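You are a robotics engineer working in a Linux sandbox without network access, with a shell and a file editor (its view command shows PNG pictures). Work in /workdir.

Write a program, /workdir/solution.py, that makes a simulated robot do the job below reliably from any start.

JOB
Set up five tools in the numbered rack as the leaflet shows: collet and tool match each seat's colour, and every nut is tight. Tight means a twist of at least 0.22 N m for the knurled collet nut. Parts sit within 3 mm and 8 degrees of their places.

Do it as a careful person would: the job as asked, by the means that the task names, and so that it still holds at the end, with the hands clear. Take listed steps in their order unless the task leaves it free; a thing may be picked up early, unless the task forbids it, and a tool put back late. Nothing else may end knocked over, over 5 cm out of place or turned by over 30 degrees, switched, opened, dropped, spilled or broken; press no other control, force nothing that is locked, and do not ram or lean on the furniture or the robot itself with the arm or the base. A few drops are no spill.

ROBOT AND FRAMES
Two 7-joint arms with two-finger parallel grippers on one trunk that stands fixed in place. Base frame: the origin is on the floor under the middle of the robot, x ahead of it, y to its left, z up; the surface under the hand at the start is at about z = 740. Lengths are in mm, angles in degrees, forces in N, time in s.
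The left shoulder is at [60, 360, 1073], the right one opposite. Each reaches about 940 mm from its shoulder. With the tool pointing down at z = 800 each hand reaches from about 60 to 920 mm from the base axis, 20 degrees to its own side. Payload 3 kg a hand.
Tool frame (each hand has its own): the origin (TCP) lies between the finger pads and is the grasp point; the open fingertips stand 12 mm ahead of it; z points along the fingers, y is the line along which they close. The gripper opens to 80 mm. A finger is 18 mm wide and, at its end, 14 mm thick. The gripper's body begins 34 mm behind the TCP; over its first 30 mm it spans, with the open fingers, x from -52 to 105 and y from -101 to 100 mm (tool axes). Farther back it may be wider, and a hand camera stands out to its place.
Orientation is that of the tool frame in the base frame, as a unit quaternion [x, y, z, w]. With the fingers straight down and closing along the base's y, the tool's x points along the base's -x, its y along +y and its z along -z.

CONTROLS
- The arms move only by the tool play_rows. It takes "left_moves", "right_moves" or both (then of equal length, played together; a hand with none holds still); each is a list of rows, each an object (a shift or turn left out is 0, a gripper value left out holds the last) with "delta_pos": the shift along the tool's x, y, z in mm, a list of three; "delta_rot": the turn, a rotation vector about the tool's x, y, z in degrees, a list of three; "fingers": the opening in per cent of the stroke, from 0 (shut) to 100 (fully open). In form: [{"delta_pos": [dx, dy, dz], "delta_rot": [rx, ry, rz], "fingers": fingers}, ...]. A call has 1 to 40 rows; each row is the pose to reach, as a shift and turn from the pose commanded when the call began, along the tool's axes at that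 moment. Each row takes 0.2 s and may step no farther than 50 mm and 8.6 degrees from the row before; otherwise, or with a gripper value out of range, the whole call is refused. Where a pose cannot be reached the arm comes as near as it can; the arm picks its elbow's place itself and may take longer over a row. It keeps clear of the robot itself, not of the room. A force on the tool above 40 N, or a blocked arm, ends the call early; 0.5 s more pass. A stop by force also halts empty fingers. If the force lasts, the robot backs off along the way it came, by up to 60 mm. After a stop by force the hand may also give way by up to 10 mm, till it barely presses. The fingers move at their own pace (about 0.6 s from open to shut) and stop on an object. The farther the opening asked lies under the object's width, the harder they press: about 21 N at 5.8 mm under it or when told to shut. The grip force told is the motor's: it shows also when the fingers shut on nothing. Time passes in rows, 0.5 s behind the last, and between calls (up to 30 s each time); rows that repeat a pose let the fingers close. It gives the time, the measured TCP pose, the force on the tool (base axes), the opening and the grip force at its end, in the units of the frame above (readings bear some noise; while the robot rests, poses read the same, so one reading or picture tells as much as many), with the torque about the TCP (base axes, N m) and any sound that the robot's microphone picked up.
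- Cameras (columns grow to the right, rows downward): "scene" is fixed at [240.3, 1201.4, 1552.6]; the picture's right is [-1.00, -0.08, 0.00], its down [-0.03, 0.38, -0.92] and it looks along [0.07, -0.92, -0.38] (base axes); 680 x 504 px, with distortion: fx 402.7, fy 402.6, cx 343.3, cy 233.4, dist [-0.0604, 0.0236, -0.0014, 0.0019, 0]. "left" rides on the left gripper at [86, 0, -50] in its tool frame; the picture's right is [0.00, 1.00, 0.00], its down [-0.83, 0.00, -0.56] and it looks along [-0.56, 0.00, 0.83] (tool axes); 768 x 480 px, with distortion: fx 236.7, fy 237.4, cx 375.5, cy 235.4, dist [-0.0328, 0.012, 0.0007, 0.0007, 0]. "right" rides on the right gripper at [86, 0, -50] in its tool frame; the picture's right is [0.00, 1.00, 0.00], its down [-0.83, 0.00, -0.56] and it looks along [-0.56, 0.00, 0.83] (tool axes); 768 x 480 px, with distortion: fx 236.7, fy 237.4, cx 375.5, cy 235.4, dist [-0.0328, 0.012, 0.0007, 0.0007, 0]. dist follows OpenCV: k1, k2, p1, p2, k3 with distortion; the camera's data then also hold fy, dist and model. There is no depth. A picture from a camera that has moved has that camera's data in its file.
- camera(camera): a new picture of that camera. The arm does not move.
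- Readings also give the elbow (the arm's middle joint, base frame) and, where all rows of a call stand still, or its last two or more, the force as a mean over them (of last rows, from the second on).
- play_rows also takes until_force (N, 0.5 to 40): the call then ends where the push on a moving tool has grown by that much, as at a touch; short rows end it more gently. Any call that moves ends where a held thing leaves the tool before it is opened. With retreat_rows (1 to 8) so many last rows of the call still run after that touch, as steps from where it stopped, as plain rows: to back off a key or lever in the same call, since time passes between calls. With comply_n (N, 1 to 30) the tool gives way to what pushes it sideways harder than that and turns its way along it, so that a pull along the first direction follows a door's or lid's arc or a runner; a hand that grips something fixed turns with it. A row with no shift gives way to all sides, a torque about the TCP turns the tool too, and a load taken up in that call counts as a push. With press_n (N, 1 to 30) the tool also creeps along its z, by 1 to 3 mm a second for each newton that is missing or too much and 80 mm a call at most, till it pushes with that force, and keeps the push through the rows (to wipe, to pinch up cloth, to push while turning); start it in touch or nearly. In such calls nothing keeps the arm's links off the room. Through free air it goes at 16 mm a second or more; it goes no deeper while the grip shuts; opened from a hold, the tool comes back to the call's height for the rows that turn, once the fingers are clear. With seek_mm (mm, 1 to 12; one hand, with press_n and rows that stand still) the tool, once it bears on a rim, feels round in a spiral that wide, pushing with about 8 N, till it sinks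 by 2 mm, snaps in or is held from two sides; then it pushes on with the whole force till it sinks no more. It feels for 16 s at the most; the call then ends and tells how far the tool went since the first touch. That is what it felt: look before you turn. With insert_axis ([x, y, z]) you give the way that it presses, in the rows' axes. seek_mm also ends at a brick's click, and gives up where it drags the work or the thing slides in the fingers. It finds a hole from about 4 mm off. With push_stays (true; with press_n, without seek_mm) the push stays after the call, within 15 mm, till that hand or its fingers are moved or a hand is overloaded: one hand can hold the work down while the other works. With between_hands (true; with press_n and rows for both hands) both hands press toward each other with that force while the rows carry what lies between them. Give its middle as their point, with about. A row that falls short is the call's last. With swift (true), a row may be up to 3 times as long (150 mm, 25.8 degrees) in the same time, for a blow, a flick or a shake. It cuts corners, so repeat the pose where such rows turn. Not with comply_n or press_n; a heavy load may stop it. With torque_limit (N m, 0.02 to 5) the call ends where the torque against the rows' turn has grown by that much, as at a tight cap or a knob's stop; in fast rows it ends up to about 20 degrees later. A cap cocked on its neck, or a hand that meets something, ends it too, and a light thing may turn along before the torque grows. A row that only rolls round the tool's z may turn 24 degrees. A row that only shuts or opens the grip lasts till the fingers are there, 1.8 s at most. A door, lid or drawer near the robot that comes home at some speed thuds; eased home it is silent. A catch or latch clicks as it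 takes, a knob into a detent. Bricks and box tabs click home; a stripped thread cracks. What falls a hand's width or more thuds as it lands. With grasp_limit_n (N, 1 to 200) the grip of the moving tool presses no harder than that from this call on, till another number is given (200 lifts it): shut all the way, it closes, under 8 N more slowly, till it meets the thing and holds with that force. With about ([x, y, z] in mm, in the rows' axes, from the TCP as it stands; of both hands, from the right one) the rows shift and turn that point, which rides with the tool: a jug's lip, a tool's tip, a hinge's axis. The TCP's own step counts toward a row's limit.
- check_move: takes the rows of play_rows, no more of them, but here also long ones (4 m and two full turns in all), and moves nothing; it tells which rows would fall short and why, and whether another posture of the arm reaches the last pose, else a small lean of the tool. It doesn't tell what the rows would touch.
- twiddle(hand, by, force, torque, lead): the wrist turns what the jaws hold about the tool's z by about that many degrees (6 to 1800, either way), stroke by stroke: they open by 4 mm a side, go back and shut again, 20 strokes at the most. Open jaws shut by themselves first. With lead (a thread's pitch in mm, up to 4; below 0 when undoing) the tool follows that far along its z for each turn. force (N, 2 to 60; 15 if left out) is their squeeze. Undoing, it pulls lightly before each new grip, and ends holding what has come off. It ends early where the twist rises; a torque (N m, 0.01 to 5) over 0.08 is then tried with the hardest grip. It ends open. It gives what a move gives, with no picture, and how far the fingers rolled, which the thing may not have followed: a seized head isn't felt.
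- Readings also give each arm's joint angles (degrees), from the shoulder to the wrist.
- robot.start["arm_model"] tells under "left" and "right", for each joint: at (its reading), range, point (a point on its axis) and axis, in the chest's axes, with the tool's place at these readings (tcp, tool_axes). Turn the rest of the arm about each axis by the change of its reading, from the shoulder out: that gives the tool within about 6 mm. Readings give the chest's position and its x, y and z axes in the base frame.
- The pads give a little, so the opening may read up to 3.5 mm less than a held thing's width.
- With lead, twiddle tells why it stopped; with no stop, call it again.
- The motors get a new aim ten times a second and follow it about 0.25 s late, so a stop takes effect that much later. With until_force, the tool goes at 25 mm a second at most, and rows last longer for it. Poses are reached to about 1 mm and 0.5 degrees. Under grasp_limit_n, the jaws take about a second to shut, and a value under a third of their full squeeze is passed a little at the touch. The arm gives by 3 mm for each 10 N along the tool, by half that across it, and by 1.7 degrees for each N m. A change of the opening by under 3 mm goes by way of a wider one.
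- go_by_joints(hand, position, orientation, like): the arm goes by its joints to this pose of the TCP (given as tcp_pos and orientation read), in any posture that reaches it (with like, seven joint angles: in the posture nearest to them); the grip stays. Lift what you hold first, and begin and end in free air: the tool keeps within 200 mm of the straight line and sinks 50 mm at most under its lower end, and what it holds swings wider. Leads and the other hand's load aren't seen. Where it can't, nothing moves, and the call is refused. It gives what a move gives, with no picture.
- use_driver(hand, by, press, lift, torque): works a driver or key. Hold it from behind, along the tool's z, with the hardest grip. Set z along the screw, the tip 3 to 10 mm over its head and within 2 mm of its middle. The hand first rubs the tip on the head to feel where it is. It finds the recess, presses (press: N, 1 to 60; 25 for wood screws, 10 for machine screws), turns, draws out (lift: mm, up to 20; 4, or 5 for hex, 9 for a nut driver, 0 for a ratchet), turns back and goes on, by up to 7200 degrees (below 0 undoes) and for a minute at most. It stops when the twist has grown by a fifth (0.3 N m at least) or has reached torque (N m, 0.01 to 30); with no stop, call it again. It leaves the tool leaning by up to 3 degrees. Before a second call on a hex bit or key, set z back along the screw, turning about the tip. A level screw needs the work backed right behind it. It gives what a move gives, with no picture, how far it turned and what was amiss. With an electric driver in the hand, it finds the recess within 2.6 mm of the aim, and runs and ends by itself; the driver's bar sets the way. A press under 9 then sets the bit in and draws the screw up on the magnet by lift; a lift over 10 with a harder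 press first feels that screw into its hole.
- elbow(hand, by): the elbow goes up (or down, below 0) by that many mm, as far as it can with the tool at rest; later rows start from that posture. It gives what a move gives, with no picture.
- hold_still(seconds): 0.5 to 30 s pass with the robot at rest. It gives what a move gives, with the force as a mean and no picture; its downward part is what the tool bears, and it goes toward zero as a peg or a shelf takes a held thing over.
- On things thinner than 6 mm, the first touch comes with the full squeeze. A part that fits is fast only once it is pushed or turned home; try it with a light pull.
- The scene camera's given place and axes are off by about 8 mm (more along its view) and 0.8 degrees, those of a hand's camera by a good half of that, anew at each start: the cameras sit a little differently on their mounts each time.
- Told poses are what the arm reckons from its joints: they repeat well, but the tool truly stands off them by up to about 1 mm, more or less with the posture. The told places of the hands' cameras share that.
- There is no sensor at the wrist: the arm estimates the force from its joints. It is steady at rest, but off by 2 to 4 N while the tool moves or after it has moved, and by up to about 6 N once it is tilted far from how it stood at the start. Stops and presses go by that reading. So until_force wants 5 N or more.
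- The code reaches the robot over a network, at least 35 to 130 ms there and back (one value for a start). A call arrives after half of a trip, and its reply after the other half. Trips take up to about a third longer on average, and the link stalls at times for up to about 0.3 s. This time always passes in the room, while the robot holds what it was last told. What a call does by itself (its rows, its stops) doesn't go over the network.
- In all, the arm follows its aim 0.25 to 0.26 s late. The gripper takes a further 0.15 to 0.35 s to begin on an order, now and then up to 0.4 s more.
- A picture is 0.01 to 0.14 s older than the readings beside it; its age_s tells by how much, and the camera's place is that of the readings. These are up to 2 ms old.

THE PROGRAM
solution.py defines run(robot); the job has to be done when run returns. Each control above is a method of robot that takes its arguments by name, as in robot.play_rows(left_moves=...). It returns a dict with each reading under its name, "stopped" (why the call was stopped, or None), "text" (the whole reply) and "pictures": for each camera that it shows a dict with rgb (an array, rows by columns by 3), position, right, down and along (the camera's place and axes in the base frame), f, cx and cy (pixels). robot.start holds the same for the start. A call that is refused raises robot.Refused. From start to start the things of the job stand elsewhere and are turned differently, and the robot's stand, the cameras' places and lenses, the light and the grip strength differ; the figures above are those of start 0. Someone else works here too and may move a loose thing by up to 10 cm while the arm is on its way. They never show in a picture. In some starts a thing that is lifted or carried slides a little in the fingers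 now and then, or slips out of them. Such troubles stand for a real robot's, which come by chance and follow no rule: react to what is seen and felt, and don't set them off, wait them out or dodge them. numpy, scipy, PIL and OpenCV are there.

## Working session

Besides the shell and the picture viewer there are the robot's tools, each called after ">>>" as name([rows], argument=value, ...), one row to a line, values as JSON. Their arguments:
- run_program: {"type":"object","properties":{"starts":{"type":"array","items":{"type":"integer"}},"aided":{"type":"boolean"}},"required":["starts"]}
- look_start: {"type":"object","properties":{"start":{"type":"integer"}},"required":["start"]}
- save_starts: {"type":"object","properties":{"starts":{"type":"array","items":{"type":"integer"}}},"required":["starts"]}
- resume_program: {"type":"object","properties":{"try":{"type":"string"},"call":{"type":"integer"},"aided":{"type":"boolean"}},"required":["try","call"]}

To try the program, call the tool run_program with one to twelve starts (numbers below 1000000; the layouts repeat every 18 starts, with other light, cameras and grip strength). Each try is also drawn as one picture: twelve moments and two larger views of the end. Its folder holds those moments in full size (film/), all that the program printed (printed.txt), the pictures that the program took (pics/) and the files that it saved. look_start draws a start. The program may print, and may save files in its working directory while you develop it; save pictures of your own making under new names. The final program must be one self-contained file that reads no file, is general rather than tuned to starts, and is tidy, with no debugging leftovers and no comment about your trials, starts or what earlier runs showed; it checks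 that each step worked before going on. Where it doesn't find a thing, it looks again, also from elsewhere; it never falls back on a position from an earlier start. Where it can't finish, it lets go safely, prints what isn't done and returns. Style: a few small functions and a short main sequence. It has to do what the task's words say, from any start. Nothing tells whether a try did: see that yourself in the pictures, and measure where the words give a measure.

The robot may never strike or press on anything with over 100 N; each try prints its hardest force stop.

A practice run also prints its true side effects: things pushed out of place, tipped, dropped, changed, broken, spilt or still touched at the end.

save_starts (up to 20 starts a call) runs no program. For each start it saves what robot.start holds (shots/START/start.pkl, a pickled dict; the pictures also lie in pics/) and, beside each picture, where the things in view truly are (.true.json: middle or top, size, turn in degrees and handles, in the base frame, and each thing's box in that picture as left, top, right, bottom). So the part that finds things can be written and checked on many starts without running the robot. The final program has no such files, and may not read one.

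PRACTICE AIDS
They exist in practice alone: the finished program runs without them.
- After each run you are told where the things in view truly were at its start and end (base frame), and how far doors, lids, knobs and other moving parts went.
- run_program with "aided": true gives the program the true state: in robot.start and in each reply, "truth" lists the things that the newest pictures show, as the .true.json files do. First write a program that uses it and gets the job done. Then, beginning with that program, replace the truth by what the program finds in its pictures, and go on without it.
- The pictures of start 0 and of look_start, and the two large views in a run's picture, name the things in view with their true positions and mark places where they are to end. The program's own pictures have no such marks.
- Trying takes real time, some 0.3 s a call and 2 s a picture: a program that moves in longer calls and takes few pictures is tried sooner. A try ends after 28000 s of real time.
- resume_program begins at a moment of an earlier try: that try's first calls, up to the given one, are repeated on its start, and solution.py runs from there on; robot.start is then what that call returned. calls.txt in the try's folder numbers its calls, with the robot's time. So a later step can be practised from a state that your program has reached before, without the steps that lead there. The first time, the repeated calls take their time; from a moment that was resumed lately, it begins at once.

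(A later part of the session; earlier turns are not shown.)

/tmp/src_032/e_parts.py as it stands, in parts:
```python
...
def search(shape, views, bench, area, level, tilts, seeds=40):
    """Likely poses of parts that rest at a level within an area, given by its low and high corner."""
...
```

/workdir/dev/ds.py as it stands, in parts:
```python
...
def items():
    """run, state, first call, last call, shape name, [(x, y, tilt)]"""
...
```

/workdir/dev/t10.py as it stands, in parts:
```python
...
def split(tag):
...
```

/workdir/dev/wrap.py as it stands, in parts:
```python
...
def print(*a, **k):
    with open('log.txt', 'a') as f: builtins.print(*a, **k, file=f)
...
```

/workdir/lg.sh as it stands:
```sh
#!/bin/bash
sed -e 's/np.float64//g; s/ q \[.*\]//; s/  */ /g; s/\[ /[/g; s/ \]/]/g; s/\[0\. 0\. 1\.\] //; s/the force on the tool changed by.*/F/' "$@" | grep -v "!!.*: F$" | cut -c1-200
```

```bash
cd /workdir && cat src/i_job.py
```

```text
# ---------------------------------------------------------------- handling the parts

TIGHT = 0.22  # N m
TIP = FINGER[:, 2].max()


def reach_for(plan, taken):
    """Bring the open fingers round a part. Those that close along a part that lies aslant first tip it level."""
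    arm, part, pose, gap = plan.arm, plan.part, plan.pose, plan.grip.width + plan.grip.play
    tipping = (part.axis[2] - taken.axis[2]) * (pose.place[2] - TABLE) * (0.1 * Z - taken.axis) * (part.shape is HOLDER)
    entry = pose + arm.bench.way_out(pose.at(np.vstack(fingers(gap)))) + tipping
    arm.go(entry + 40 * upward(pose), gap)
    arm.move(entry + max(arm.aim.place[2] - pose.place[2] - 25, 30) * upward(pose), 12)
    met = arm.feel(entry, 5, 8)
    if norm(arm.pose.place - entry.place) < 4 and norm(entry.place - pose.place) > 1:
        met = arm.feel(pose, 3, 15)
    if met and norm(arm.pose.place - pose.place) > 4:
        withdraw(arm)
        raise Failed(f"the hand met something on its way to the {part.shape.name}")
    if plan.grip.level and part.shape.radii.max() < 7:  # a thin part is taken right off what it lies on
        arm.feel(pose + -5 * Z, 0.6, 6)
        arm.move(arm.pose + 0.8 * Z, 2)


def take(plan):
    """Grip a part and lift it clear."""
    arm, part, pose, grip = plan.arm, plan.part, plan.pose, plan.grip
    taken = levelled(part) if grip.level and grip.held.axis[1] else part
    reach_for(plan, taken)
    if arm.set_gap(0):
        arm.move(arm.pose + Z, 2)
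        arm.set_gap(0)
    print(f"take {part.shape.name} {arm.side} width {grip.width:.0f}+{grip.play:.0f} gap {arm.gap} lean {LEAN(grip.held):.0f} skew {grip.held.axis[1]:.2f} cost {plan.cost:.1f} off {(arm.pose.place - pose.place) @ pose.axes} z {pose.axes[:, 2]} q {arm.joints}")  # DEV
    if not 0.85 * grip.width - 1.1 < arm.gap < 1.09 * grip.width + 0.7 * max(grip.play - Grip.play, 0):
        let_go(arm, grip.width)
        arm.bench.doubt(part)
        raise Failed(f"the fingers did not get hold of the {part.shape.name}")
    arm.bench.loose.remove(part)
    arm.held = (pose + pose.axes @ ((arm.pose.place - pose.place) @ pose.axes * [1, 0, 1])).inside(taken)
    if part.shape is not HOLDER or part.axis[2] < 0.5:
        arm.back_out()
    arm.feel(arm.aim + 18 * Z, 5, 20)
    if grip.width == NOSE_WIDTH:
        rear_up(arm)
    else:
        arm.move(arm.raised(arm.aim, 40), 15)


def rear_up(arm):
    """Lift a holder by its nose, swinging it about its far end till the hand stands straight above it."""
    start, end = arm.aim, arm.aim.outside(arm.held).at(-HOLDER.half)
    pitch = np.degrees(np.arcsin(start.axes[2, 0]))
    swings = turn(start.axes[:, 1], np.linspace(0, -max(pitch, 0), 6))
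    arc = Pose(end + swings @ (start.place - end), swings @ start.axes)
    arm.move(joined(arc, arm.raised(arc[-1], 70)), 15)


def withdraw(arm):
    arm.back_out()
    arm.move(arm.raised(arm.aim + 25 * upward(arm.aim), 20), 12)


def let_go(arm, width=0):
    arm.held = None
    arm.set_gap(max(arm.gap, width) + Grip.play)
    withdraw(arm)


def placing(arm, *choices):
    """The best pose of the hand for putting what it holds at a goal, from the first choice of goals that allows one."""
    for goals in choices:
        cost, pose = best_poses([arm], [Grip(arm.held, arm.gap)], [goal.above(2) for goal in goals])[0]
        if cost < np.inf:
            return pose + -2 * Z
    raise Failed(f"the {arm.held.shape.name} can't be put there as it lies in the fingers")


def put_down(arm, *choices):
    pose = placing(arm, *choices)
    arm.go(pose + 20 * Z)
    arm.feel(pose + 12 * Z, 5, 10)
    arm.feel(pose + Z, 2)
    part = pose.outside(arm.held)
    arm.bench.note(part)
    let_go(arm)
    if part.shape is not HOLDER:
        arm.bench.lose(part)


def dislodge(arms, bench, part):
    """Push a part that the fingers can't get round to where there is more room."""
    arm = nearest(arms, part.middle)
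    part = inspect(arm, part, arm.pose)
    push = min((push for push in pushes(arms, part) if push.cost < np.inf), key=lambda push: push.cost, default=None)
    print(f"dislodge {part.shape.name} credit {bench.credit(part):.2f}", *([push.cost, push.arm.side, push.gap, push.pose.place, push.pose.axes[:, 1], push.pose.axes[:, 2], push.shift] if push else []))  # DEV
    if not push or part.score < LIKELY - 0.05:
        bench.doubt(part)
        raise Failed(f"the fingers can't get at the {part.shape.name}")
    arm, entry = push.arm, push.pose + bench.way_out(push.pose.at(np.vstack(fingers(push.gap))))
    arm.go(entry + 40 * Z, push.gap + 1)
    arm.feel(joined(entry + 40 * Z, entry, push.pose), 4, 8)
    arm.feel(arm.aim + push.shift, 4, 15)
    bench.lose(part)
    bench.last_seen = part.middle + push.shift
    withdraw(arm)


def fetch(arms, bench, goal):
    """Pick up a part for a goal, by way of a better spot if need be. Tells which arm holds it."""
    shape = goal.shape
    for _ in range(7):
        parts = bench.spare(shape)
        if not parts or (bench.misses(shape) and bench.last_seen is not None):
            hunt(arms, bench, shape)
            continue
        parts = [part for part in parts if bench.credit(part) > max(map(bench.credit, parts)) - 0.15]
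        plan = best_route(arms, parts, goal)
        if plan.cost == np.inf:
            dislodge(arms, bench, max(parts, key=bench.credit))
            continue
        plan = best_plan([plan.arm], [inspect(plan.arm, plan.part, plan.pose)], plan.ways, plan.goals)
        if plan.cost < np.inf:
            bench.fumbles.append(plan.pose)
            take(plan)
            bench.fumbles.pop()
            if goal in plan.goals:
                return plan.arm
            put_down(plan.arm, plan.goals)
    raise Failed(f"no {shape.name} could be picked up")


def insert(arm, part):
    """Lower the part in the hand to where it slides or is turned into its place, feeling round if it meets a rim."""
    fit, heavy = part.shape.fit, part.shape is HOLDER
    if heavy:
        check_hold(arm)
    for reach in (1, 2, 3):
        for _ in range(3):
            pose = placing(arm, *([part.above(max(fit.rest, 2.5) + drop)] for drop in (0, 4, 8)))
            depth = fit.rim - (pose.outside(arm.held).middle - part.middle)[2]
            arm.go(pose + (depth + fit.hover + 6) * Z)
            if not (heavy and check_hold(arm)):
                break
        nudges = lattice(range(-reach, reach + 1), np.arange(1 - reach, reach) * 0.9, [0]).reshape(-1, 3)
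        for nudge in sorted(nudges, key=norm)[:9 * reach] @ upright(pose).T * (5 if heavy else 1.3):
            arm.move(pose + nudge + (depth + fit.hover) * Z, 10)
            arm.feel(pose + nudge, 4 if depth > 40 else 2.5, 9 if heavy else 6)
            print(f"insert {part.shape.name} nudge {nudge} off {arm.pose.place - pose.place} gap {arm.gap} q {arm.joints}")  # DEV
            if arm.pose.place[2] - pose.place[2] < fit.slack:
                arm.bench.seated.append(part)
                return let_go(arm)
            arm.move(pose + nudge + (depth + fit.hover + 2) * Z, 10)
    raise Failed(f"the {part.shape.name} does not go in")


def upright(pose):
    """The axes of a hand once it is stood with its fingers straight down."""
    return frames(-Z, np.cross(Z, pose.axes[:, 1])).T


def feel_top(arm, part, lowest, yaw=None):
    """How far above a seated part's top the fingertips meet something; they go down to a lowest height."""
    pose = Pose(part.at(part.shape.half + TIP), upright(arm.aim) if yaw is None else down(yaw))
    arm.go(pose + (22 if yaw is None else 50) * Z, gap=20 if part.shape is NUT else 1)
    met = arm.feel(pose + lowest * Z, 4 if yaw is None else 2, 7)
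    height = arm.pose.place[2] - pose.place[2]
    print(f"top {met} {arm.pose.place - pose.place}")  # DEV
    arm.move(pose + (height + 20) * Z, 12)
    return height if met else -np.inf


def stands_proud(arm, part):
    return feel_top(arm, part, 1 if part.shape is NUT else 2.5) > -np.inf


def settle(arms, bench, part):
    """Feel whether a part is at its seat, easing it down if it hangs above it."""
    arm, expected = nearest(arms, part.middle), part in bench.seated
    if not expected:
        bench.seated.append(part)
    for yaw in (0, 90, 45, -45, 0):
        height = feel_top(arm, part, -5, yaw * -arm.sign)
        if height < -2.7:
            break
        if height < part.shape.fit.rest + 2.5:
            return True
        arm.set_gap(60)
        arm.feel(arm.aim + -38 * Z, 4)
        arm.set_gap(0)
        print(f"ease {arm.gap}")  # DEV
        let_go(arm, 2 * part.shape.radii.max())
    (bench.lose if expected else bench.seated.remove)(part)
    return False


def turn_onto_keys(arms, bench, holder):
    """Turn a holder that stands on its seat's keys till its slots take them."""
    standing = holder.above(HOLDER.fit.rest)
    arm, pose = nearest(arms, holder.at(52)), Pose(standing.at(52), down(bench.rack.yaw))
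    for nudge in np.vstack([np.zeros((2, 3)), circle(1.0, 4)]):
        middle, yaw = find_slots(arm.look_at(standing.at(HOLDER.half), pose, 115, (0,))[0], standing)
        twist = (yaw - bench.rack.yaw + 120) % 180 - 120
        start, end = pose + (middle - standing.middle), Pose(pose.place + nudge, turn(Z, -twist) @ pose.axes)
        arm.go(start + 30 * Z, gap=68)
        arm.feel(start, 5, 8)
        arm.set_gap(0)
        if not 20 < arm.gap < 30:
            let_go(arm, NOSE_WIDTH)
            bench.lose(holder)
            raise Failed("the holder is not in its seat")
        arm.follow(joined(start + 4 * Z, end + 4 * Z), 12)
        arm.feel(end + -(HOLDER.fit.rest + 1) * Z, 2, 9)
        print(f"turned gap {arm.gap} off {arm.pose.place - end.place}")  # DEV
        let_go(arm)
        if not stands_proud(arm, holder):
            return
    raise Failed("the holder does not drop onto the keys")


def stroke(arm, nut, place, torque):
    """Wind the wrist back, grip a nut and turn it. Tells how far it went and whether it held against a torque."""
    arm.set_gap(46)
    arm.roll(-140 - arm.wrist_roll(), 23)
    arm.move(Pose(place, frames(-Z, arm.aim.axes[:, 0]).T), 10)
    arm.set_gap(0)
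    if not 29 < arm.gap < 37:
        arm.bench.lose(nut)
        raise Failed("the nut is not on its holder")
    start = arm.pose
    stop = arm.roll(280, 12, torque_limit=torque)
    turned = (rotvec(start.axes.T @ arm.pose.axes)[2] + 30) % 360 - 30
    print(f"stroke gap {arm.gap} turned {turned:.0f} off {arm.pose.place - place} {stop and stop[:110]} q {arm.joints}")  # DEV
    return turned, "torque" in stop


def tighten(arms, nut):
    """Screw a nut down till it twice holds against more than the twist asked for, then as hard as the fingers can."""
    arm, pose = nearest(arms, nut.middle), Pose(nut.at(NUT.half + 7.8), down(60))
    arm.go(pose + 50 * Z, gap=46)
    arm.move(pose + 22 * Z, 12)
    arm.feel(pose, 4)
    total = holds = 0
    try:
        for _ in range(12):
            turned, held = stroke(arm, nut, pose.place, TIGHT + 0.03)
            total, holds = total + turned, held * (1 + holds * (turned < 70))
            if holds == 2:
                arm.roll(45, 4)
                break
    finally:
        let_go(arm, 35)
    if holds < 2 or (total < 600 and stands_proud(arm, nut)):
        raise Failed("the nut does not come home tight")


# ---------------------------------------------------------------- the steps of the leaflet

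def fit_part(arms, bench, part, unsure):
    """Bring a part to its seat and turn it home. Where one may be there already, the seat is felt first."""
    fallen_in = bench.last_seen is not None and norm((bench.last_seen - part.middle)[:2]) < 45
    if not ((unsure or fallen_in or part in bench.seated) and settle(arms, bench, part)):
        insert(fetch(arms, bench, part.above(part.shape.fit.rest or 10)), part)
        if not part.shape.fit.rest and not settle(arms, bench, part):
            raise Failed(f"the {part.shape.name} is not in its place")
    if part.shape is HOLDER:
        turn_onto_keys(arms, bench, part)
    if part.shape is NUT:
        tighten(arms, part)


def empty_hands(arms, bench):
    """Put down on a free spot whatever a hand still holds."""
    for arm in 2 * arms:
        if arm.held:
            tilts = (0, 90, 60, 30) if arm.held.shape.half < 20 else (90, 60, 30)
            with contextlib.suppress(Failed):
                put_down(arm, *(free_places(bench, arm.held.shape, tilt) for tilt in tilts))


def persist(arms, bench, shape, seat, colour):
    """Try to fit a part till it has worked, or till there is no more hope."""
    part, bench.sweeps = Part(shape, seat + shape.fit.home * Z, Z), 0
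    for tries in itertools.count(1):
        try:
            CHECKPOINT(shape, arms, bench, seat, colour)  # DEV
            return fit_part(arms, bench, part, unsure=tries % 3 == 0)
        except Failed as failure:
            print(f"{colour} seat: {failure}")
            empty_hands(arms, bench)
            if tries == 20 or bench.sweeps > 8:
                raise


def run(robot):
    bench = Bench()
    arms = left, right = Arm(robot, "left", bench), Arm(robot, "right", bench)
    left.other, right.other = right, left
    try:
        colours = survey(arms, bench)
        for shapes in (dict.fromkeys(colours, HOLDER), COLLETS, TOOLS, dict.fromkeys(colours, NUT)):
            for seat, colour in reversed(list(zip(bench.rack.at(SEATS), colours))):
                persist(arms, bench, shapes[colour], seat, colour)
        print("All five tools are set up and their nuts are tight.")
    except Failed as failure:
        print(f"Not done: {failure}. Still to fit:", ", ".join(f"{bench.lacks(s)} x {s.name}" for s in SHAPES if bench.lacks(s)))
    for arm in arms:
        with contextlib.suppress(Failed):
            arm.park()
```

```bash
cd /workdir && cat build.sh drops.sh sm.sh seg.sh ed.py; cat dev/wrap.py; cat dev/lib.py; cat dev/ds.py; ls dev runs | head -150
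```

```text
#!/bin/bash
# build.sh final | build.sh dev [try call nsteps [experiment.py]]
cd /workdir
if [ "$1" = final ]; then cat src/*.py | grep -v '# DEV' > solution.py
else { cat src/*.py dev/wrap.py; if [ -n "$2" ]; then echo "RESUME = ('$2', $3, $4)"; [ -n "$5" ] && cat $5; else echo "RESUME = None"; fi; } > solution.py; fi
python -c "exec(open('solution.py').read())" && wc -l solution.py
#!/bin/bash
# drops.sh P_HOLDER P_SMALL : dev build with deliberate drops
cd /workdir; ./build.sh dev $3 $4 $5 $6; { echo "P_HOLDER, P_SMALL = $1, $2"; cat dev/drops.py; } >> solution.py; python -c "exec(open('solution.py').read())"
#!/bin/bash
# summary of failures per run
for d in "$@"; do echo "## $d"; awk '/^== /{c=$2" "$5} /seat: |leant|Not done|All five|Error|^end t/{sub(/^(\[[0-9]*\] )*/,""); sub(/Still to.*/,""); sub(/; the commanded.*/,""); print c": "$0}' $d/log.txt | cut -c1-150; done
#!/bin/bash
# seg.sh run fromcall tocall
./lg.sh runs/$1/log.txt | awk -v a=$2 -v b=$3 'BEGIN{p=(a==0)} /^== /{p=($5>=a && $5<b)} p && NF' | sed -E 's/ tilt 0$//' | cut -c1-${4:-150}
import glob
def rep(a,b):
    hits=[p for p in sorted(glob.glob('/workdir/src/*.py')) if a in open(p).read()]
    n=sum(open(p).read().count(a) for p in hits)
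    if n!=1: print('!!! REP',n,repr(a[:90])); return
    s=open(hits[0]).read(); open(hits[0],'w').write(s.replace(a,b))
def fn(name,new):
    """replace a top-level function or method by name"""
    import re
    hits=[(p,m) for p in sorted(glob.glob('/workdir/src/*.py')) for m in re.finditer(r'^( *)def '+name+r'\(.*\n(?:\1 .*\n|\n+(?=\1 ))*',open(p).read(),re.M)]
    if len(hits)!=1: print('!!! FN',name,len(hits)); return
    p,m=hits[0]; s=open(p).read(); rest=s[m.end():]
    open(p,'w').write(s[:m.start()]+(new.strip('\n')+'\n'+rest if new else rest.lstrip('\n')))


import pickle, time, traceback, glob
import builtins
def print(*a, **k):
    with open('log.txt', 'a') as f: builtins.print(*a, **k, file=f)
np.set_printoptions(suppress=True, precision=2, linewidth=220)
def LEAN(h): return np.degrees(np.arctan2(h.axis[0], -h.axis[2]))
def TRUE(arm, part):
    words = part.shape.name.split()
    c = [t for t in arm.robot.truth or [] if words[0] in t['name'] and (len(words) == 1 or ('collet' in t['name']) == (words[1] == 'collet'))]
    if not c: return ''
    t = min(c, key=lambda t: norm(np.array(t['centre']) - part.middle)); e = part.middle - t['centre']
    return f"| err {e.round(1)} tilt {t.get('tilt')}" if norm(e) < 60 else '| far'
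SEEN = {}
class Proxy:
    def __init__(s, robot, n=0): s.r, s.n, s.start, s.Refused, s.truth, s.t = robot, n, robot.start, robot.Refused, None, 0
    def __getattr__(s, name):
        def call(**kw):
            s.n += 1; r = getattr(s.r, name)(**kw); s.t = r.get('t', s.t)
            if name == 'camera': s.truth = r.get('truth'); SEEN.update({t['name'] + (str(np.round(np.array(t['centre']) / 9)) if t['name'].split()[-1] in ('nut', 'holder') else ''): t for t in s.truth or []}); print(f'[{s.n}]', end=' '); open('truth.txt', 'a').write(repr((s.n, [(t['name'], t['centre'], t.get('tilt'), t.get('yaw')) for t in s.truth or []])) + '\n')
            else: s.last = r
            x = {k: str(v)[:90] for k, v in r.items() if k not in ('t', 'text', 'pictures', 'truth', 'chest position', 'chest axes', 'taken', 'head pan, tilt', 'stops so far', 'hardest press of base, trunk or arm so far') and not k.startswith(('left_', 'right_', 'stopped in')) and 'joints allow' not in k and v is not None}
            if (x and not ('torque_limit' in kw)) or name == 'go_by_joints': print(f'  !! [{s.n}] {name}', x)
            return r
        return call
class Pk(pickle.Pickler):
    def persistent_id(s, o):
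        if isinstance(o, Shape): return 'S' + o.name
        if isinstance(o, Proxy) or isinstance(o, View): return 'R'
        if isinstance(o, type) and globals().get(o.__name__) is o: return 'C' + o.__name__
def KIND(shape): return 'fit_' + shape.name.split()[-1]
T_MAX = 3600
def CHECKPOINT(shape, arms, bench, seat, colour):
    SEEN.clear(); r = arms[0].robot; print(f'\n== {KIND(shape)} {colour} call {r.n} t {r.t:.0f} real {time.time() - T0:.0f}')
    with open(f'state{r.n}.pkl', 'wb') as f: Pk(f).dump((KIND(shape), arms, bench, colour))
    if r.t > T_MAX: raise SystemError('time cap')
real_run = run
def run(robot):
    global T0, survey, persist
    T0 = time.time(); r = Proxy(robot)
    try:
        if 'arm_model' in robot.start and not RESUME: return real_run(r)
        class Up(pickle.Unpickler):
            def persistent_load(s, i): return r if i == 'R' else globals()[i[1:]] if i[0] == 'C' else next(x for x in SHAPES if x.name == i[1:])
        r.n = RESUME[1]; name, arms, bench, colour = Up(open(f'/workdir/runs/{RESUME[0]}/state{r.n}.pkl', 'rb')).load()
        import sys; sys.path.insert(0, '/workdir/dev'); import data
        base = RESUME[0] if not glob.glob(f'/workdir/runs/{RESUME[0]}/base.txt') else open(f'/workdir/runs/{RESUME[0]}/base.txt').read(); open('base.txt', 'w').write(base)
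        n0 = min(int(f.split('state')[-1][:-4]) for f in glob.glob(f'/workdir/runs/{base}/state*.pkl'))
        bench.laid_out, bench.sweeps = Up(open(f'/workdir/runs/{base}/state{n0}.pkl', 'rb')).load()[2].loose, 0
        cams = [n for l in open(f'/workdir/runs/{base}/calls.txt') if l.strip().endswith('camera') and (n := int(l.split()[0])) <= n0]
        bench.first_views = [View(data.load(f), a.mount, a.gain) for n in cams for f in [data.picfile(base, n)] for a in [arms['right' in f]]]
        todo = [(s[c], seat, c) for s in (dict.fromkeys(SHANKS, HOLDER), COLLETS, TOOLS, dict.fromkeys(SHANKS, NUT)) for seat, c in reversed(list(zip(bench.rack.at(SEATS), SHANKS)))]
        k = [(KIND(s), c) for s, _, c in todo].index((name, colour))
        if 'EXPERIMENT' in globals(): return EXPERIMENT(arms, bench, todo[k:])
        for s, seat, c in todo[k:k + RESUME[2]]: persist(arms, bench, s, seat, c)
    except Exception: print(traceback.format_exc()[-1500:])
    finally: print(f'end t {r.t:.0f} real {time.time() - T0:.0f} cpu {time.process_time():.0f}')
import glob,sys,time
sys.path.insert(0,'/workdir/dev')
from data import *
for _f in sorted(glob.glob('/workdir/src/*.py')): exec(compile(open(_f).read(),_f,'exec'))
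np.set_printoptions(suppress=True,precision=2,linewidth=200)
def cal(s): return pickle.load(open(f'/workdir/dev/cal/{s}.pkl','rb'))
def sviews(s):
    S=old_survey(s); c=cal(s); return [View(p,*c[side][:2]) for side in S for p in S[side]]
def tpart(t):
    n=t['name'].split(); sh=HOLDER if 'holder' in n else NUT if 'nut' in n else COLLETS[n[0]] if 'collet' in n else TOOLS[n[0]]
    return Part(sh,np.array(t['centre']),turn(Z,t['yaw'])@turn(Y,t['tilt'])@Z)
def overlay(v,p,size=240,mm=None,dots=True):
    mm=mm or norm(p.shape.cloud).max()*1.6; c=v.pixels(p.middle); r=np.abs(v.pixels(p.middle+mm*v.axes.T[:2])-c).max(); k=size/2/r
    im=cv2.warpAffine(np.float32(v.picture["rgb"])/255,np.array([[k,0,size/2-k*c[0]],[0,k,size/2-k*c[1]]]),(size,size),flags=cv2.INTER_CUBIC); im=np.uint8(np.clip(im,0,1)**.8*255)
    s=v.eye-p.middle; e=p.shape.sketches[2][int(round(np.degrees(np.arccos(np.clip(unit(s)@p.axis,-1,1)))/6))]
    if dots:
      for u in (v.pixels(p.middle+e@frames(p.axis,s))-c)*k+size/2: cv2.circle(im,(int(round(u[0])),int(round(u[1]))),1,(0,255,255),-1)
    cv2.putText(im,f'{likeness(p.shape,[v],p.middle[None],p.axis[None])[0]:.2f}',(2,14),0,.5,(255,0,255),1); return im
import re
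class Up(pickle.Unpickler):
    def persistent_load(s,i): return None if i=='R' else globals()[i[1:]] if i[0]=='C' else next(x for x in SHAPES if x.name==i[1:])
def state(run,n=None):
    fs=sorted(glob.glob(f'/workdir/runs/{run}/state*.pkl'),key=lambda f:int(f.split('state')[-1][:-4])); return Up(open(fs[0] if n is None else f'/workdir/runs/{run}/state{n}.pkl','rb')).load()
def armat(run,n,gap):
    f=picfile(run,n); pic=load(f); arm=state(run)[1]['right' in f]; s0=load(f'/workdir/runs/{run}/pics/000_{arm.side}.png')
    C=np.array([pic[a] for a in('right','down','along')]).T; C0=np.array([s0[a] for a in('right','down','along')]).T; T=arm.chain.tool
    R=C@C0.T@T.axes; arm.pose=Pose(pic['position']-R@((s0['position']-T.place)@T.axes),R); arm.gap=gap; pic["gripper"]=[arm.pose.at(p) for p in (np.array([[20,0,-30]]),*fingers(gap))]; arm.picture=lambda:pic; return arm
def holds(run,kind):
    f=f'/workdir/runs/{run}/'; txt=open(f+'log.txt' if glob.glob(f+'log.txt') else f+'printed.txt').read()
    for m in re.finditer(r'hold (\w+ ?\w*?) \d.*gap ([\d.]+) .*tilt (\d+)',txt):
        if kind in m[1]: yield re.findall(r'(?<!! )\[(\d+)\] ',txt[:m.start()])[-1],next(s for s in SHAPES if s.name==m[1]),float(m[2]),int(m[3])
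def LEAN(h): return np.degrees(np.arctan2(h.axis[0], -h.axis[2]))
def TRUE(*a): return ''
def rviews(run,upto=None,first=0):
    _,arms,bench,_=state(run); upto=upto or min(int(f.split('state')[-1][:-4]) for f in glob.glob(f'/workdir/runs/{run}/state*.pkl'))
    cams=[n for l in open(f'/workdir/runs/{run}/calls.txt') if l.strip().endswith('camera') and first<=(n:=int(l.split()[0]))<=upto]
    return [View(load(f),a.mount,a.gain) for n in cams for f in [picfile(run,n)] for a in [arms['right' in f]]],arms,bench
exec(open('/workdir/dev/lib.py').read())
import builtins, ast
P_=builtins.print; print=lambda *a,**k:0
NUTS={72:[(373,138,180),(322,243,90),(393,243,180),(351,300,0),(393,333,0)],73:[(89,183,90),(354,129,180),(275,324,0)],
 74:[(377,132,0),(416,130,90),(130,307,180),(365,306,0),(368,346,0)],75:[(223,216,0),(342,158,180),(303,294,90),(355,314,0)],
 76:[(259,101,0),(282,87,90),(327,88,0),(309,181,90),(328,218,90)],77:[(315,127,90),(305,173,0),(347,178,0),(447,146,180),(267,306,180)]}
def states(run): return sorted(int(f.split('state')[-1][:-4]) for f in glob.glob(f'/workdir/runs/{run}/state*.pkl'))
def shape_of(name):
    n=name.split(); return HOLDER if 'holder' in n else NUT if 'nut' in n else None if n[0] not in SHANKS else COLLETS[n[0]] if 'collet' in n else TOOLS[n[0]]
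def items():
    """run, state, first call, last call, shape name, [(x, y, tilt)]"""
    out=[]
    for s in NUTS:
        run=f'030_start{s}'; ns=states(run); ry=state(run)[2].rack.top[1]
        T={t[0]:t for l in open(f'/workdir/runs/{run}/truth.txt') for n,ts in [ast.literal_eval(l)] if n>ns[1] for t in ts}
        for a,b in zip(ns[1:],ns[2:]):
            out.append((run,ns[0],a+1,b,'nut',[(860-1.2*r,ry+250-1.2*c,t) for c,r,t in NUTS[s]]))
            for t in T.values():
                sh=shape_of(t[0])
                if sh not in(None,HOLDER,NUT) and t[2]>20: out.append((run,ns[0],a+1,b,sh.name,[(*t[1][:2],t[2])]))
    for d in sorted(glob.glob('/workdir/runs/027_*')):
        run=d.split('/')[-1]; txt=open(d+'/log.txt').read(); done={}
        for m in re.finditer(r'   TRUTH (.*)',txt):
            pre=txt[:m.start()]; h=re.findall(r'== fit_(\w+) (\w+) call (\d+)',pre)[-1]; name=h[0] if h[0] in('nut','holder') else h[1]+' '+h[0]
            seg=pre[max(pre.rfind('TRUTH'),pre.rfind('== fit'),pre.rfind('take '),pre.rfind('inspect ')):]; cs=[int(c) for c in re.findall(r'(?<!! )\[(\d+)\] ',seg)]
            if len(cs)<4: continue
            cs=cs[-14:] if len(cs)>=14 else cs[-4:]
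            tr=[(*t[0][:2],t[1]) for t in ast.literal_eval(m[1])]; key=(name,str(tr),len(cs))
            if name=='nut': tr+=[(*p.middle[:2],0) for p in state(run)[2].loose if p.shape is NUT]
            if key not in done: out.append((run,int(h[2]),cs[0],cs[-1],name,tr)); done[key]=1
    for a,b in((688,715),(718,745),(788,815),(872,899)): out.append(('028_start67',678,a,b,'nut',[(777,91,90)]))
    for a,b in((422,428),(430,457),(460,488)): out.append(('028_start57',417,a,b,'white tool',[(561,-162,90)]))
    for a,b in((498,504),(545,573),(683,710)): out.append(('028_start57',538,a,b,'white tool',[(553,-163,90)]))
    for a,b in((800,828),(842,870)): out.append(('028_start54',790,a,b,'nut',[(498,-16,0)]))
    return out
if __name__=='__main__':
    it=items(); pickle.dump(it,open('/workdir/dev/items.pkl','wb')); import collections
    P_(len(it),collections.Counter((i[0][:3],i[4].split()[-1],i[3]-i[2]>12) for i in it))
dev:
__pycache__
ba.py
base0.py
cal
cal_test.py
data.py
drops.py
ds.py
e1.py
e10.py
e11.py
e12.py
e2.py
e3.py
e4.py
e5.py
e6.py
e7.py
e8.py
e9.py
fix0_left.npy
fix0_right.npy
items.pkl
kin0.py
lib.py
scatter.py
t1.py
t10.py
t11.py
t12.py
t13.py
t14.py
t15.py
t16.py
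t17.py
t18.py
t19.py
t2.py
t3.py
t4.py
t5.py
t6.py
t7.py
t8.py
t9.py
t_cal.py
t_det.py
t_det2.py
t_fp.py
t_hold.py
t_mem.py
t_ov.py
t_ov2.py
t_plan.py
t_rel.py
vis0.py
wrap.py
x1.py

runs:
002_start0
003_start0
004_start0
005_start0
006_start0
007_start0
008_start0
009_start0
010_start0
011_start0
012_start0
013_start0
014_start0
015_start0
016_start0
016_start1
016_start2
016_start3
016_start5
016_start8
017_start10
017_start11
017_start12
017_start13
017_start14
017_start15
017_start16
017_start17
017_start4
017_start6
017_start7
017_start9
018_start1
019_start18
019_start21
019_start29
020_start18
020_start21
020_start26
021_start21
022_start26
023_start26
024_start26
025_start36
025_start42
025_start46
025_start48
025_start49
025_start52
026_start54
026_start55
026_start60
026_start64
026_start67
026_start70
027_start56
027_start57
027_start58
027_start59
027_start61
027_start62
027_start63
027_start65
028_start26
028_start46
028_start54
028_start57
028_start59
028_start67
029_start57
030_start72
030_start73
030_start74
030_start75
030_start76
030_start77
031_start67
032_start78
032_start79
032_start80
032_start81
032_start82
032_start83
```

```bash
cd /workdir && python - <<'E'
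import glob,re,collections
import numpy as np
D=collections.defaultdict(list)
for f in sorted(glob.glob('runs/03[12]_*/log.txt')+glob.glob('runs/028_*/log.txt')):
    kind=None
    for l in open(f):
        m=re.match(r'== fit_(\w+)',l)
        if m: kind=m[1]
        m=re.search(r'top (True|False) \[(.*)\]',l)
        if m: D[kind,m[1]].append(round(float(m[2].split()[-1]),1))
for k in sorted(D): print(k,len(D[k]),sorted(collections.Counter(np.round(np.array(D[k])*2)/2).items()).__repr__().replace('np.float64',''))
E
grep -h stroke runs/032_start82/log.txt | cut -c1-130 | tail -42
```

```text
('collet', 'False') 43 [((-6.0), 2), ((-5.5), 6), ((-5.0), 6), ((1.5), 1), ((2.0), 8), ((2.5), 9), ((3.0), 11)]
('collet', 'True') 28 [((-0.5), 3), ((0.0), 14), ((0.5), 7), ((1.0), 4)]
('holder', 'False') 73 [((-5.5), 6), ((-5.0), 1), ((-4.5), 6), ((-4.0), 2), ((2.0), 10), ((2.5), 34), ((3.0), 13), ((3.5), 1)]
('holder', 'True') 1 [((7.0), 1)]
('nut', 'False') 17 [((-6.0), 3), ((-5.5), 1), ((-5.0), 6), ((-4.5), 5), ((-4.0), 1), ((3.5), 1)]
('nut', 'True') 1 [((4.5), 1)]
('tool', 'False') 27 [((-6.5), 1), ((-6.0), 1), ((-5.5), 2), ((-5.0), 2), ((-4.5), 2), ((0.0), 1), ((2.0), 2), ((2.5), 11), ((3.0), 5)]
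('tool', 'True') 39 [((-0.5), 1), ((0.0), 24), ((0.5), 14)]
stroke gap 32.2 turned 280 off [ 0.37  0.3  -0.8 ]  q [  -5.9   62.7   66.3   88.1  -59.8   69.9 -166.4]
stroke gap 32.8 turned 280 off [ 0.17  0.2  -0.5 ]  q [  -6.3   64.3   68.    87.6  -61.7   71.7 -184.1]
stroke gap 32.0 turned 280 off [-0.33  0.5  -1.3 ]  q [  -6.6   64.3   68.1   88.1  -62.1   71.4 -184.7]
stroke gap 32.0 turned 259 off [-0.13  0.4  -0.7 ] stopped in row 23 (left hand): the torque grew by the amount asked; the command
stroke gap 31.8 turned 6 off [-0.83  1.    0.5 ] stopped in row 2 (left hand): the torque grew by the amount asked; the commanded 
stroke gap 32.6 turned 280 off [ 0.5  0.  -1.3]  q [ 28.5  25.6   4.4 111.9  -2.3  42.8  86.4]
stroke gap 32.6 turned 280 off [ 0.5  0.1 -0.7]  q [ 30.   25.4   2.8 112.   -1.7  42.6  94.2]
stroke gap 32.8 turned 280 off [ 0.1 -0.1 -0.4]  q [ 30.   25.3   2.8 112.3  -1.7  42.3  95.1]
stroke gap 32.2 turned 258 off [ 0.9 -0.3 -0.6] stopped in row 24 (right hand): the torque grew by the amount asked; the commanded
stroke gap 31.4 turned 23 off [-0.1  0.6 -0.1] stopped in row 3 (right hand): the torque grew by the amount asked; the commanded p
stroke gap 32.2 turned 280 off [ 0.22  0.3  -0.9 ]  q [ 35.1  31.8   3.5 101.3  -2.8  46.8  87.3]
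stroke gap 32.2 turned 280 off [ 0.32  0.1  -0.6 ]  q [ 37.4  31.8   0.7 101.3  -0.3  46.8  93.6]
stroke gap 32.8 turned 280 off [ 0.22 -0.2  -0.6 ]  q [ 37.4  31.6   0.7 101.6  -0.2  46.5  95. ]
stroke gap 32.6 turned 267 off [-0.18  0.4  -0.8 ] stopped in row 24 (right hand): the torque grew by the amount asked; the comman
stroke gap 31.2 turned 16 off [-0.48  0.    0.6 ] stopped in row 3 (right hand): the torque grew by the amount asked; the commande
stroke gap 32.8 turned 280 off [ 0.54 -0.2  -0.8 ]  q [46.7 39.9 -4.8 87.4  3.7 52.7 87. ]
stroke gap 32.4 turned 280 off [ 0.34  0.1  -1.2 ]  q [47.8 40.1 -6.1 87.2  4.8 53.  94.1]
stroke gap 32.2 turned 280 off [ 0.44 -0.3  -0.6 ]  q [47.8 40.  -6.2 87.5  5.1 52.7 94.8]
stroke gap 31.6 turned 274 off [0.24 0.4  0.3 ] stopped in row 24 (right hand): the torque grew by the amount asked; the commanded
stroke gap 31.6 turned 7 off [-0.36  0.5   0.3 ] stopped in row 3 (right hand): the torque grew by the amount asked; the commanded
stroke gap 32.8 turned 69 off [-0.44  0.5  -0.6 ] stopped in row 7 (left hand): the torque grew by the amount asked; the commanded
stroke gap 33.0 turned 127 off [-0.34  0.3   0.1 ] stopped in row 13 (left hand): the torque grew by the amount asked; the command
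stroke gap 32.8 turned 54 off [-0.94  0.9   0.4 ] stopped in row 6 (left hand): the torque grew by the amount asked; the commanded
```

```bash
cd /workdir && ./sm.sh runs/032_start79 | head -50; ./seg.sh 032_start79 130 215 260 | head -70
```

```text
## runs/032_start79
fit_holder 84: blue seat: the holder slipped out of the fingers
fit_holder 95: blue seat: left hand out of reach, approached as far as the arm can
fit_holder 123: blue seat: the holder slipped out of the fingers
fit_holder 139: blue seat: stopped in row 4 (left hand): the arm was blocked (arm near the robot's body)
fit_holder 155: blue seat: the left arm finds no way
fit_holder 194: green seat: the right arm finds no way
fit_holder 200: green seat: the right arm finds no way
fit_holder 203: green seat: the right arm finds no way
fit_holder 214: green seat: the right arm finds no way
fit_holder 217: green seat: the right arm finds no way
fit_holder 220: green seat: the right arm finds no way
fit_holder 231: green seat: the right arm finds no way
fit_holder 234: green seat: the right arm finds no way
fit_holder 237: green seat: the right arm finds no way
fit_holder 248: green seat: the right arm finds no way
fit_holder 251: green seat: the right arm finds no way
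fit_holder 254: green seat: the right arm finds no way
fit_holder 265: green seat: the right arm finds no way
fit_holder 268: green seat: the right arm finds no way
fit_holder 271: green seat: the right arm finds no way
fit_holder 282: green seat: the right arm finds no way
fit_holder 285: green seat: the right arm finds no way
fit_holder 288: green seat: the right arm finds no way
fit_holder 299: green seat: the right arm finds no way
fit_holder 302: green seat: the right arm finds no way
fit_holder 302: Not done (skipped): the right arm finds no way
fit_holder 305: yellow seat: the right arm finds no way
fit_holder 308: yellow seat: the right arm finds no way
fit_holder 347: red seat: the holder slipped out of the fingers
fit_holder 360: red seat: the holder slipped out of the fingers
fit_collet 429: white seat: the white collet slipped out of the fingers
fit_collet 472: blue seat: the blue collet slipped out of the fingers
fit_collet 514: yellow seat: the yellow collet slipped out of the fingers
fit_collet 557: red seat: the red collet slipped out of the fingers
fit_collet 569: red seat: the fingers can't get at the red collet
fit_collet 588: red seat: the fingers can't get at the red collet
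fit_collet 607: red seat: the fingers can't get at the red collet
fit_collet 623: red seat: the fingers can't get at the red collet
fit_collet 639: red seat: the fingers can't get at the red collet
fit_collet 666: red seat: the red collet is not where it was seen
fit_collet 728: red seat: the red collet is not where it was seen
fit_collet 790: red seat: the fingers can't get at the red collet
fit_collet 855: red seat: the red collet is not where it was seen
fit_collet 917: red seat: the fingers can't get at the red collet
fit_collet 949: red seat: the red collet is not where it was seen
fit_collet 1022: red seat: the red collet is not where it was seen
fit_collet 1087: red seat: the red collet is not where it was seen
fit_collet 1152: red seat: the red collet is not where it was seen
fit_collet 1225: red seat: the red collet is not where it was seen
== fit_holder blue call 139 t 272 real 264
[141] [143] [145] [147] [149] [151] hint holder [484.65 429.83 760.95] [-0.94 -0.26 0.22] 0.83 0.83 | err [0.6 -0.2 -0.1] tilt 77
 TRUTH [([414, 66, 761], 75, 27.0), ([379, 349, 763], 90, -17.0), ([484, 430, 761], 77, 95.0), ([731, 191, 762], 90, -100.0)]
[153] !! [154] play_rows {'stopped': "stopped in row 4 (left hand): the arm was blocked (arm near the robot's body); the command"}
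 !! [155] play_rows {'left hand out of reach, approached as far as the arm can': "row 2 (row 2: the arm would meet the robot's body; short by 4.0 mm and 0.0 degrees)"}
blue seat: stopped in row 4 (left hand): the arm was blocked (arm near the robot's body); the commanded pose is now the measured one
== fit_holder blue call 155 t 302 real 289
 !! [156] play_rows {'left hand out of reach, approached as far as the arm can': "row 1 (row 1: the arm would meet the robot's body; short by 10.0 mm and 0.0 degrees)"}
 !! [157] play_rows {'left hand out of reach, approached as far as the arm can': "row 1 (row 1: the arm would meet the robot's body; short by 8.0 mm and 0.0 degrees)"}
blue seat: the left arm finds no way
== fit_holder blue call 158 t 304 real 291
 !! [159] play_rows {'left hand out of reach, approached as far as the arm can': "row 1 (row 1: the arm would meet the robot's body; short by 15.0 mm and 2.0 degrees)"}
 !! [160] play_rows {'left hand out of reach, approached as far as the arm can': "row 1 (row 1: the arm would meet the robot's body; short by 8.0 mm and 0.0 degrees)"}
 !! [161] go_by_joints {}
top False [0.05 -0.35 -5.6]
[166] [168] inspect holder [484.95 429.94 760.79] [-0.93 -0.28 0.24] 0.71 moved [0.3 0.1 -0.16] | err [1. -0.1 -0.2] tilt 77
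take holder left width 24+11 gap 24.6 lean -60 skew 0.00 cost 3.9 off [-0.14 -0.28 0.29] z [0.27 0.08 -0.96]
[176] hold holder 0.67 lean -60.0 -22.0 [0.83 0. 1.55] gap 24.6 | err [-1.7 -0. -4.3] tilt 19
[178] hold holder 0.63 lean -22.0 -21.6 [0.82 0. -0.13] gap 24.6 | err [-3. 0.2 -2.1] tilt 3
insert holder nudge [0. 0. 0.] off [-0.57 -0.32 -0.05] gap 24.6
[184] slot [2.5 -1. 0.] 149.0 0.44461954
turned gap 24.9 off [0.85 0.45 -0.9]
top False [0.05 0.35 2.7]
== fit_holder green call 194 t 375 real 337
[197] !! [198] play_rows {'right hand out of reach, approached as far as the arm can': 'row 4 (row 4: the arm would meet the other arm; short by 7.0 mm and 0.0 degrees)'}
 !! [199] play_rows {'right hand out of reach, approached as far as the arm can': 'row 1 (row 1: the arm would meet the other arm; short by 6.0 mm and 0.0 degrees)'}
green seat: the right arm finds no way
== fit_holder green call 200 t 390 real 349
 !! [201] play_rows {'right hand out of reach, approached as far as the arm can': 'row 2 (row 2: the arm would meet the other arm; short by 5.0 mm and 0.0 degrees)'}
 !! [202] play_rows {'right hand out of reach, approached as far as the arm can': 'row 1 (row 1: the arm would meet the other arm; short by 8.0 mm and 0.0 degrees)'}
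green seat: the right arm finds no way
== fit_holder green call 203 t 395 real 355
 !! [204] play_rows {'right hand out of reach, approached as far as the arm can': 'row 1 (row 1: the arm would meet the other arm; short by 6.0 mm and 3.0 degrees)'}
 !! [205] play_rows {'right hand out of reach, approached as far as the arm can': 'row 1 (row 1: the arm would meet the other arm; short by 8.0 mm and 0.0 degrees)'}
 !! [206] go_by_joints {}
top False [-0.02 -0.25 -4.5]
[211] !! [212] play_rows {'right hand out of reach, approached as far as the arm can': 'row 4 (row 4: the arm would meet the other arm; short by 8.0 mm and 0.0 degrees)'}
 !! [213] play_rows {'right hand out of reach, approached as far as the arm can': 'row 1 (row 1: the arm would meet the other arm; short by 6.0 mm and 0.0 degrees)'}
green seat: the right arm finds no way
== fit_holder green call 214 t 421 real 372
 !! [215] play_rows {'right hand out of reach, approached as far as the arm can': 'row 2 (row 2: the arm would meet the other arm; short by 6.0 mm and 0.0 degrees)'}
 !! [216] play_rows {'right hand out of reach, approached as far as the arm can': 'row 1 (row 1: the arm would meet the other arm; short by 8.0 mm and 0.0 degrees)'}
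green seat: the right arm finds no way
```

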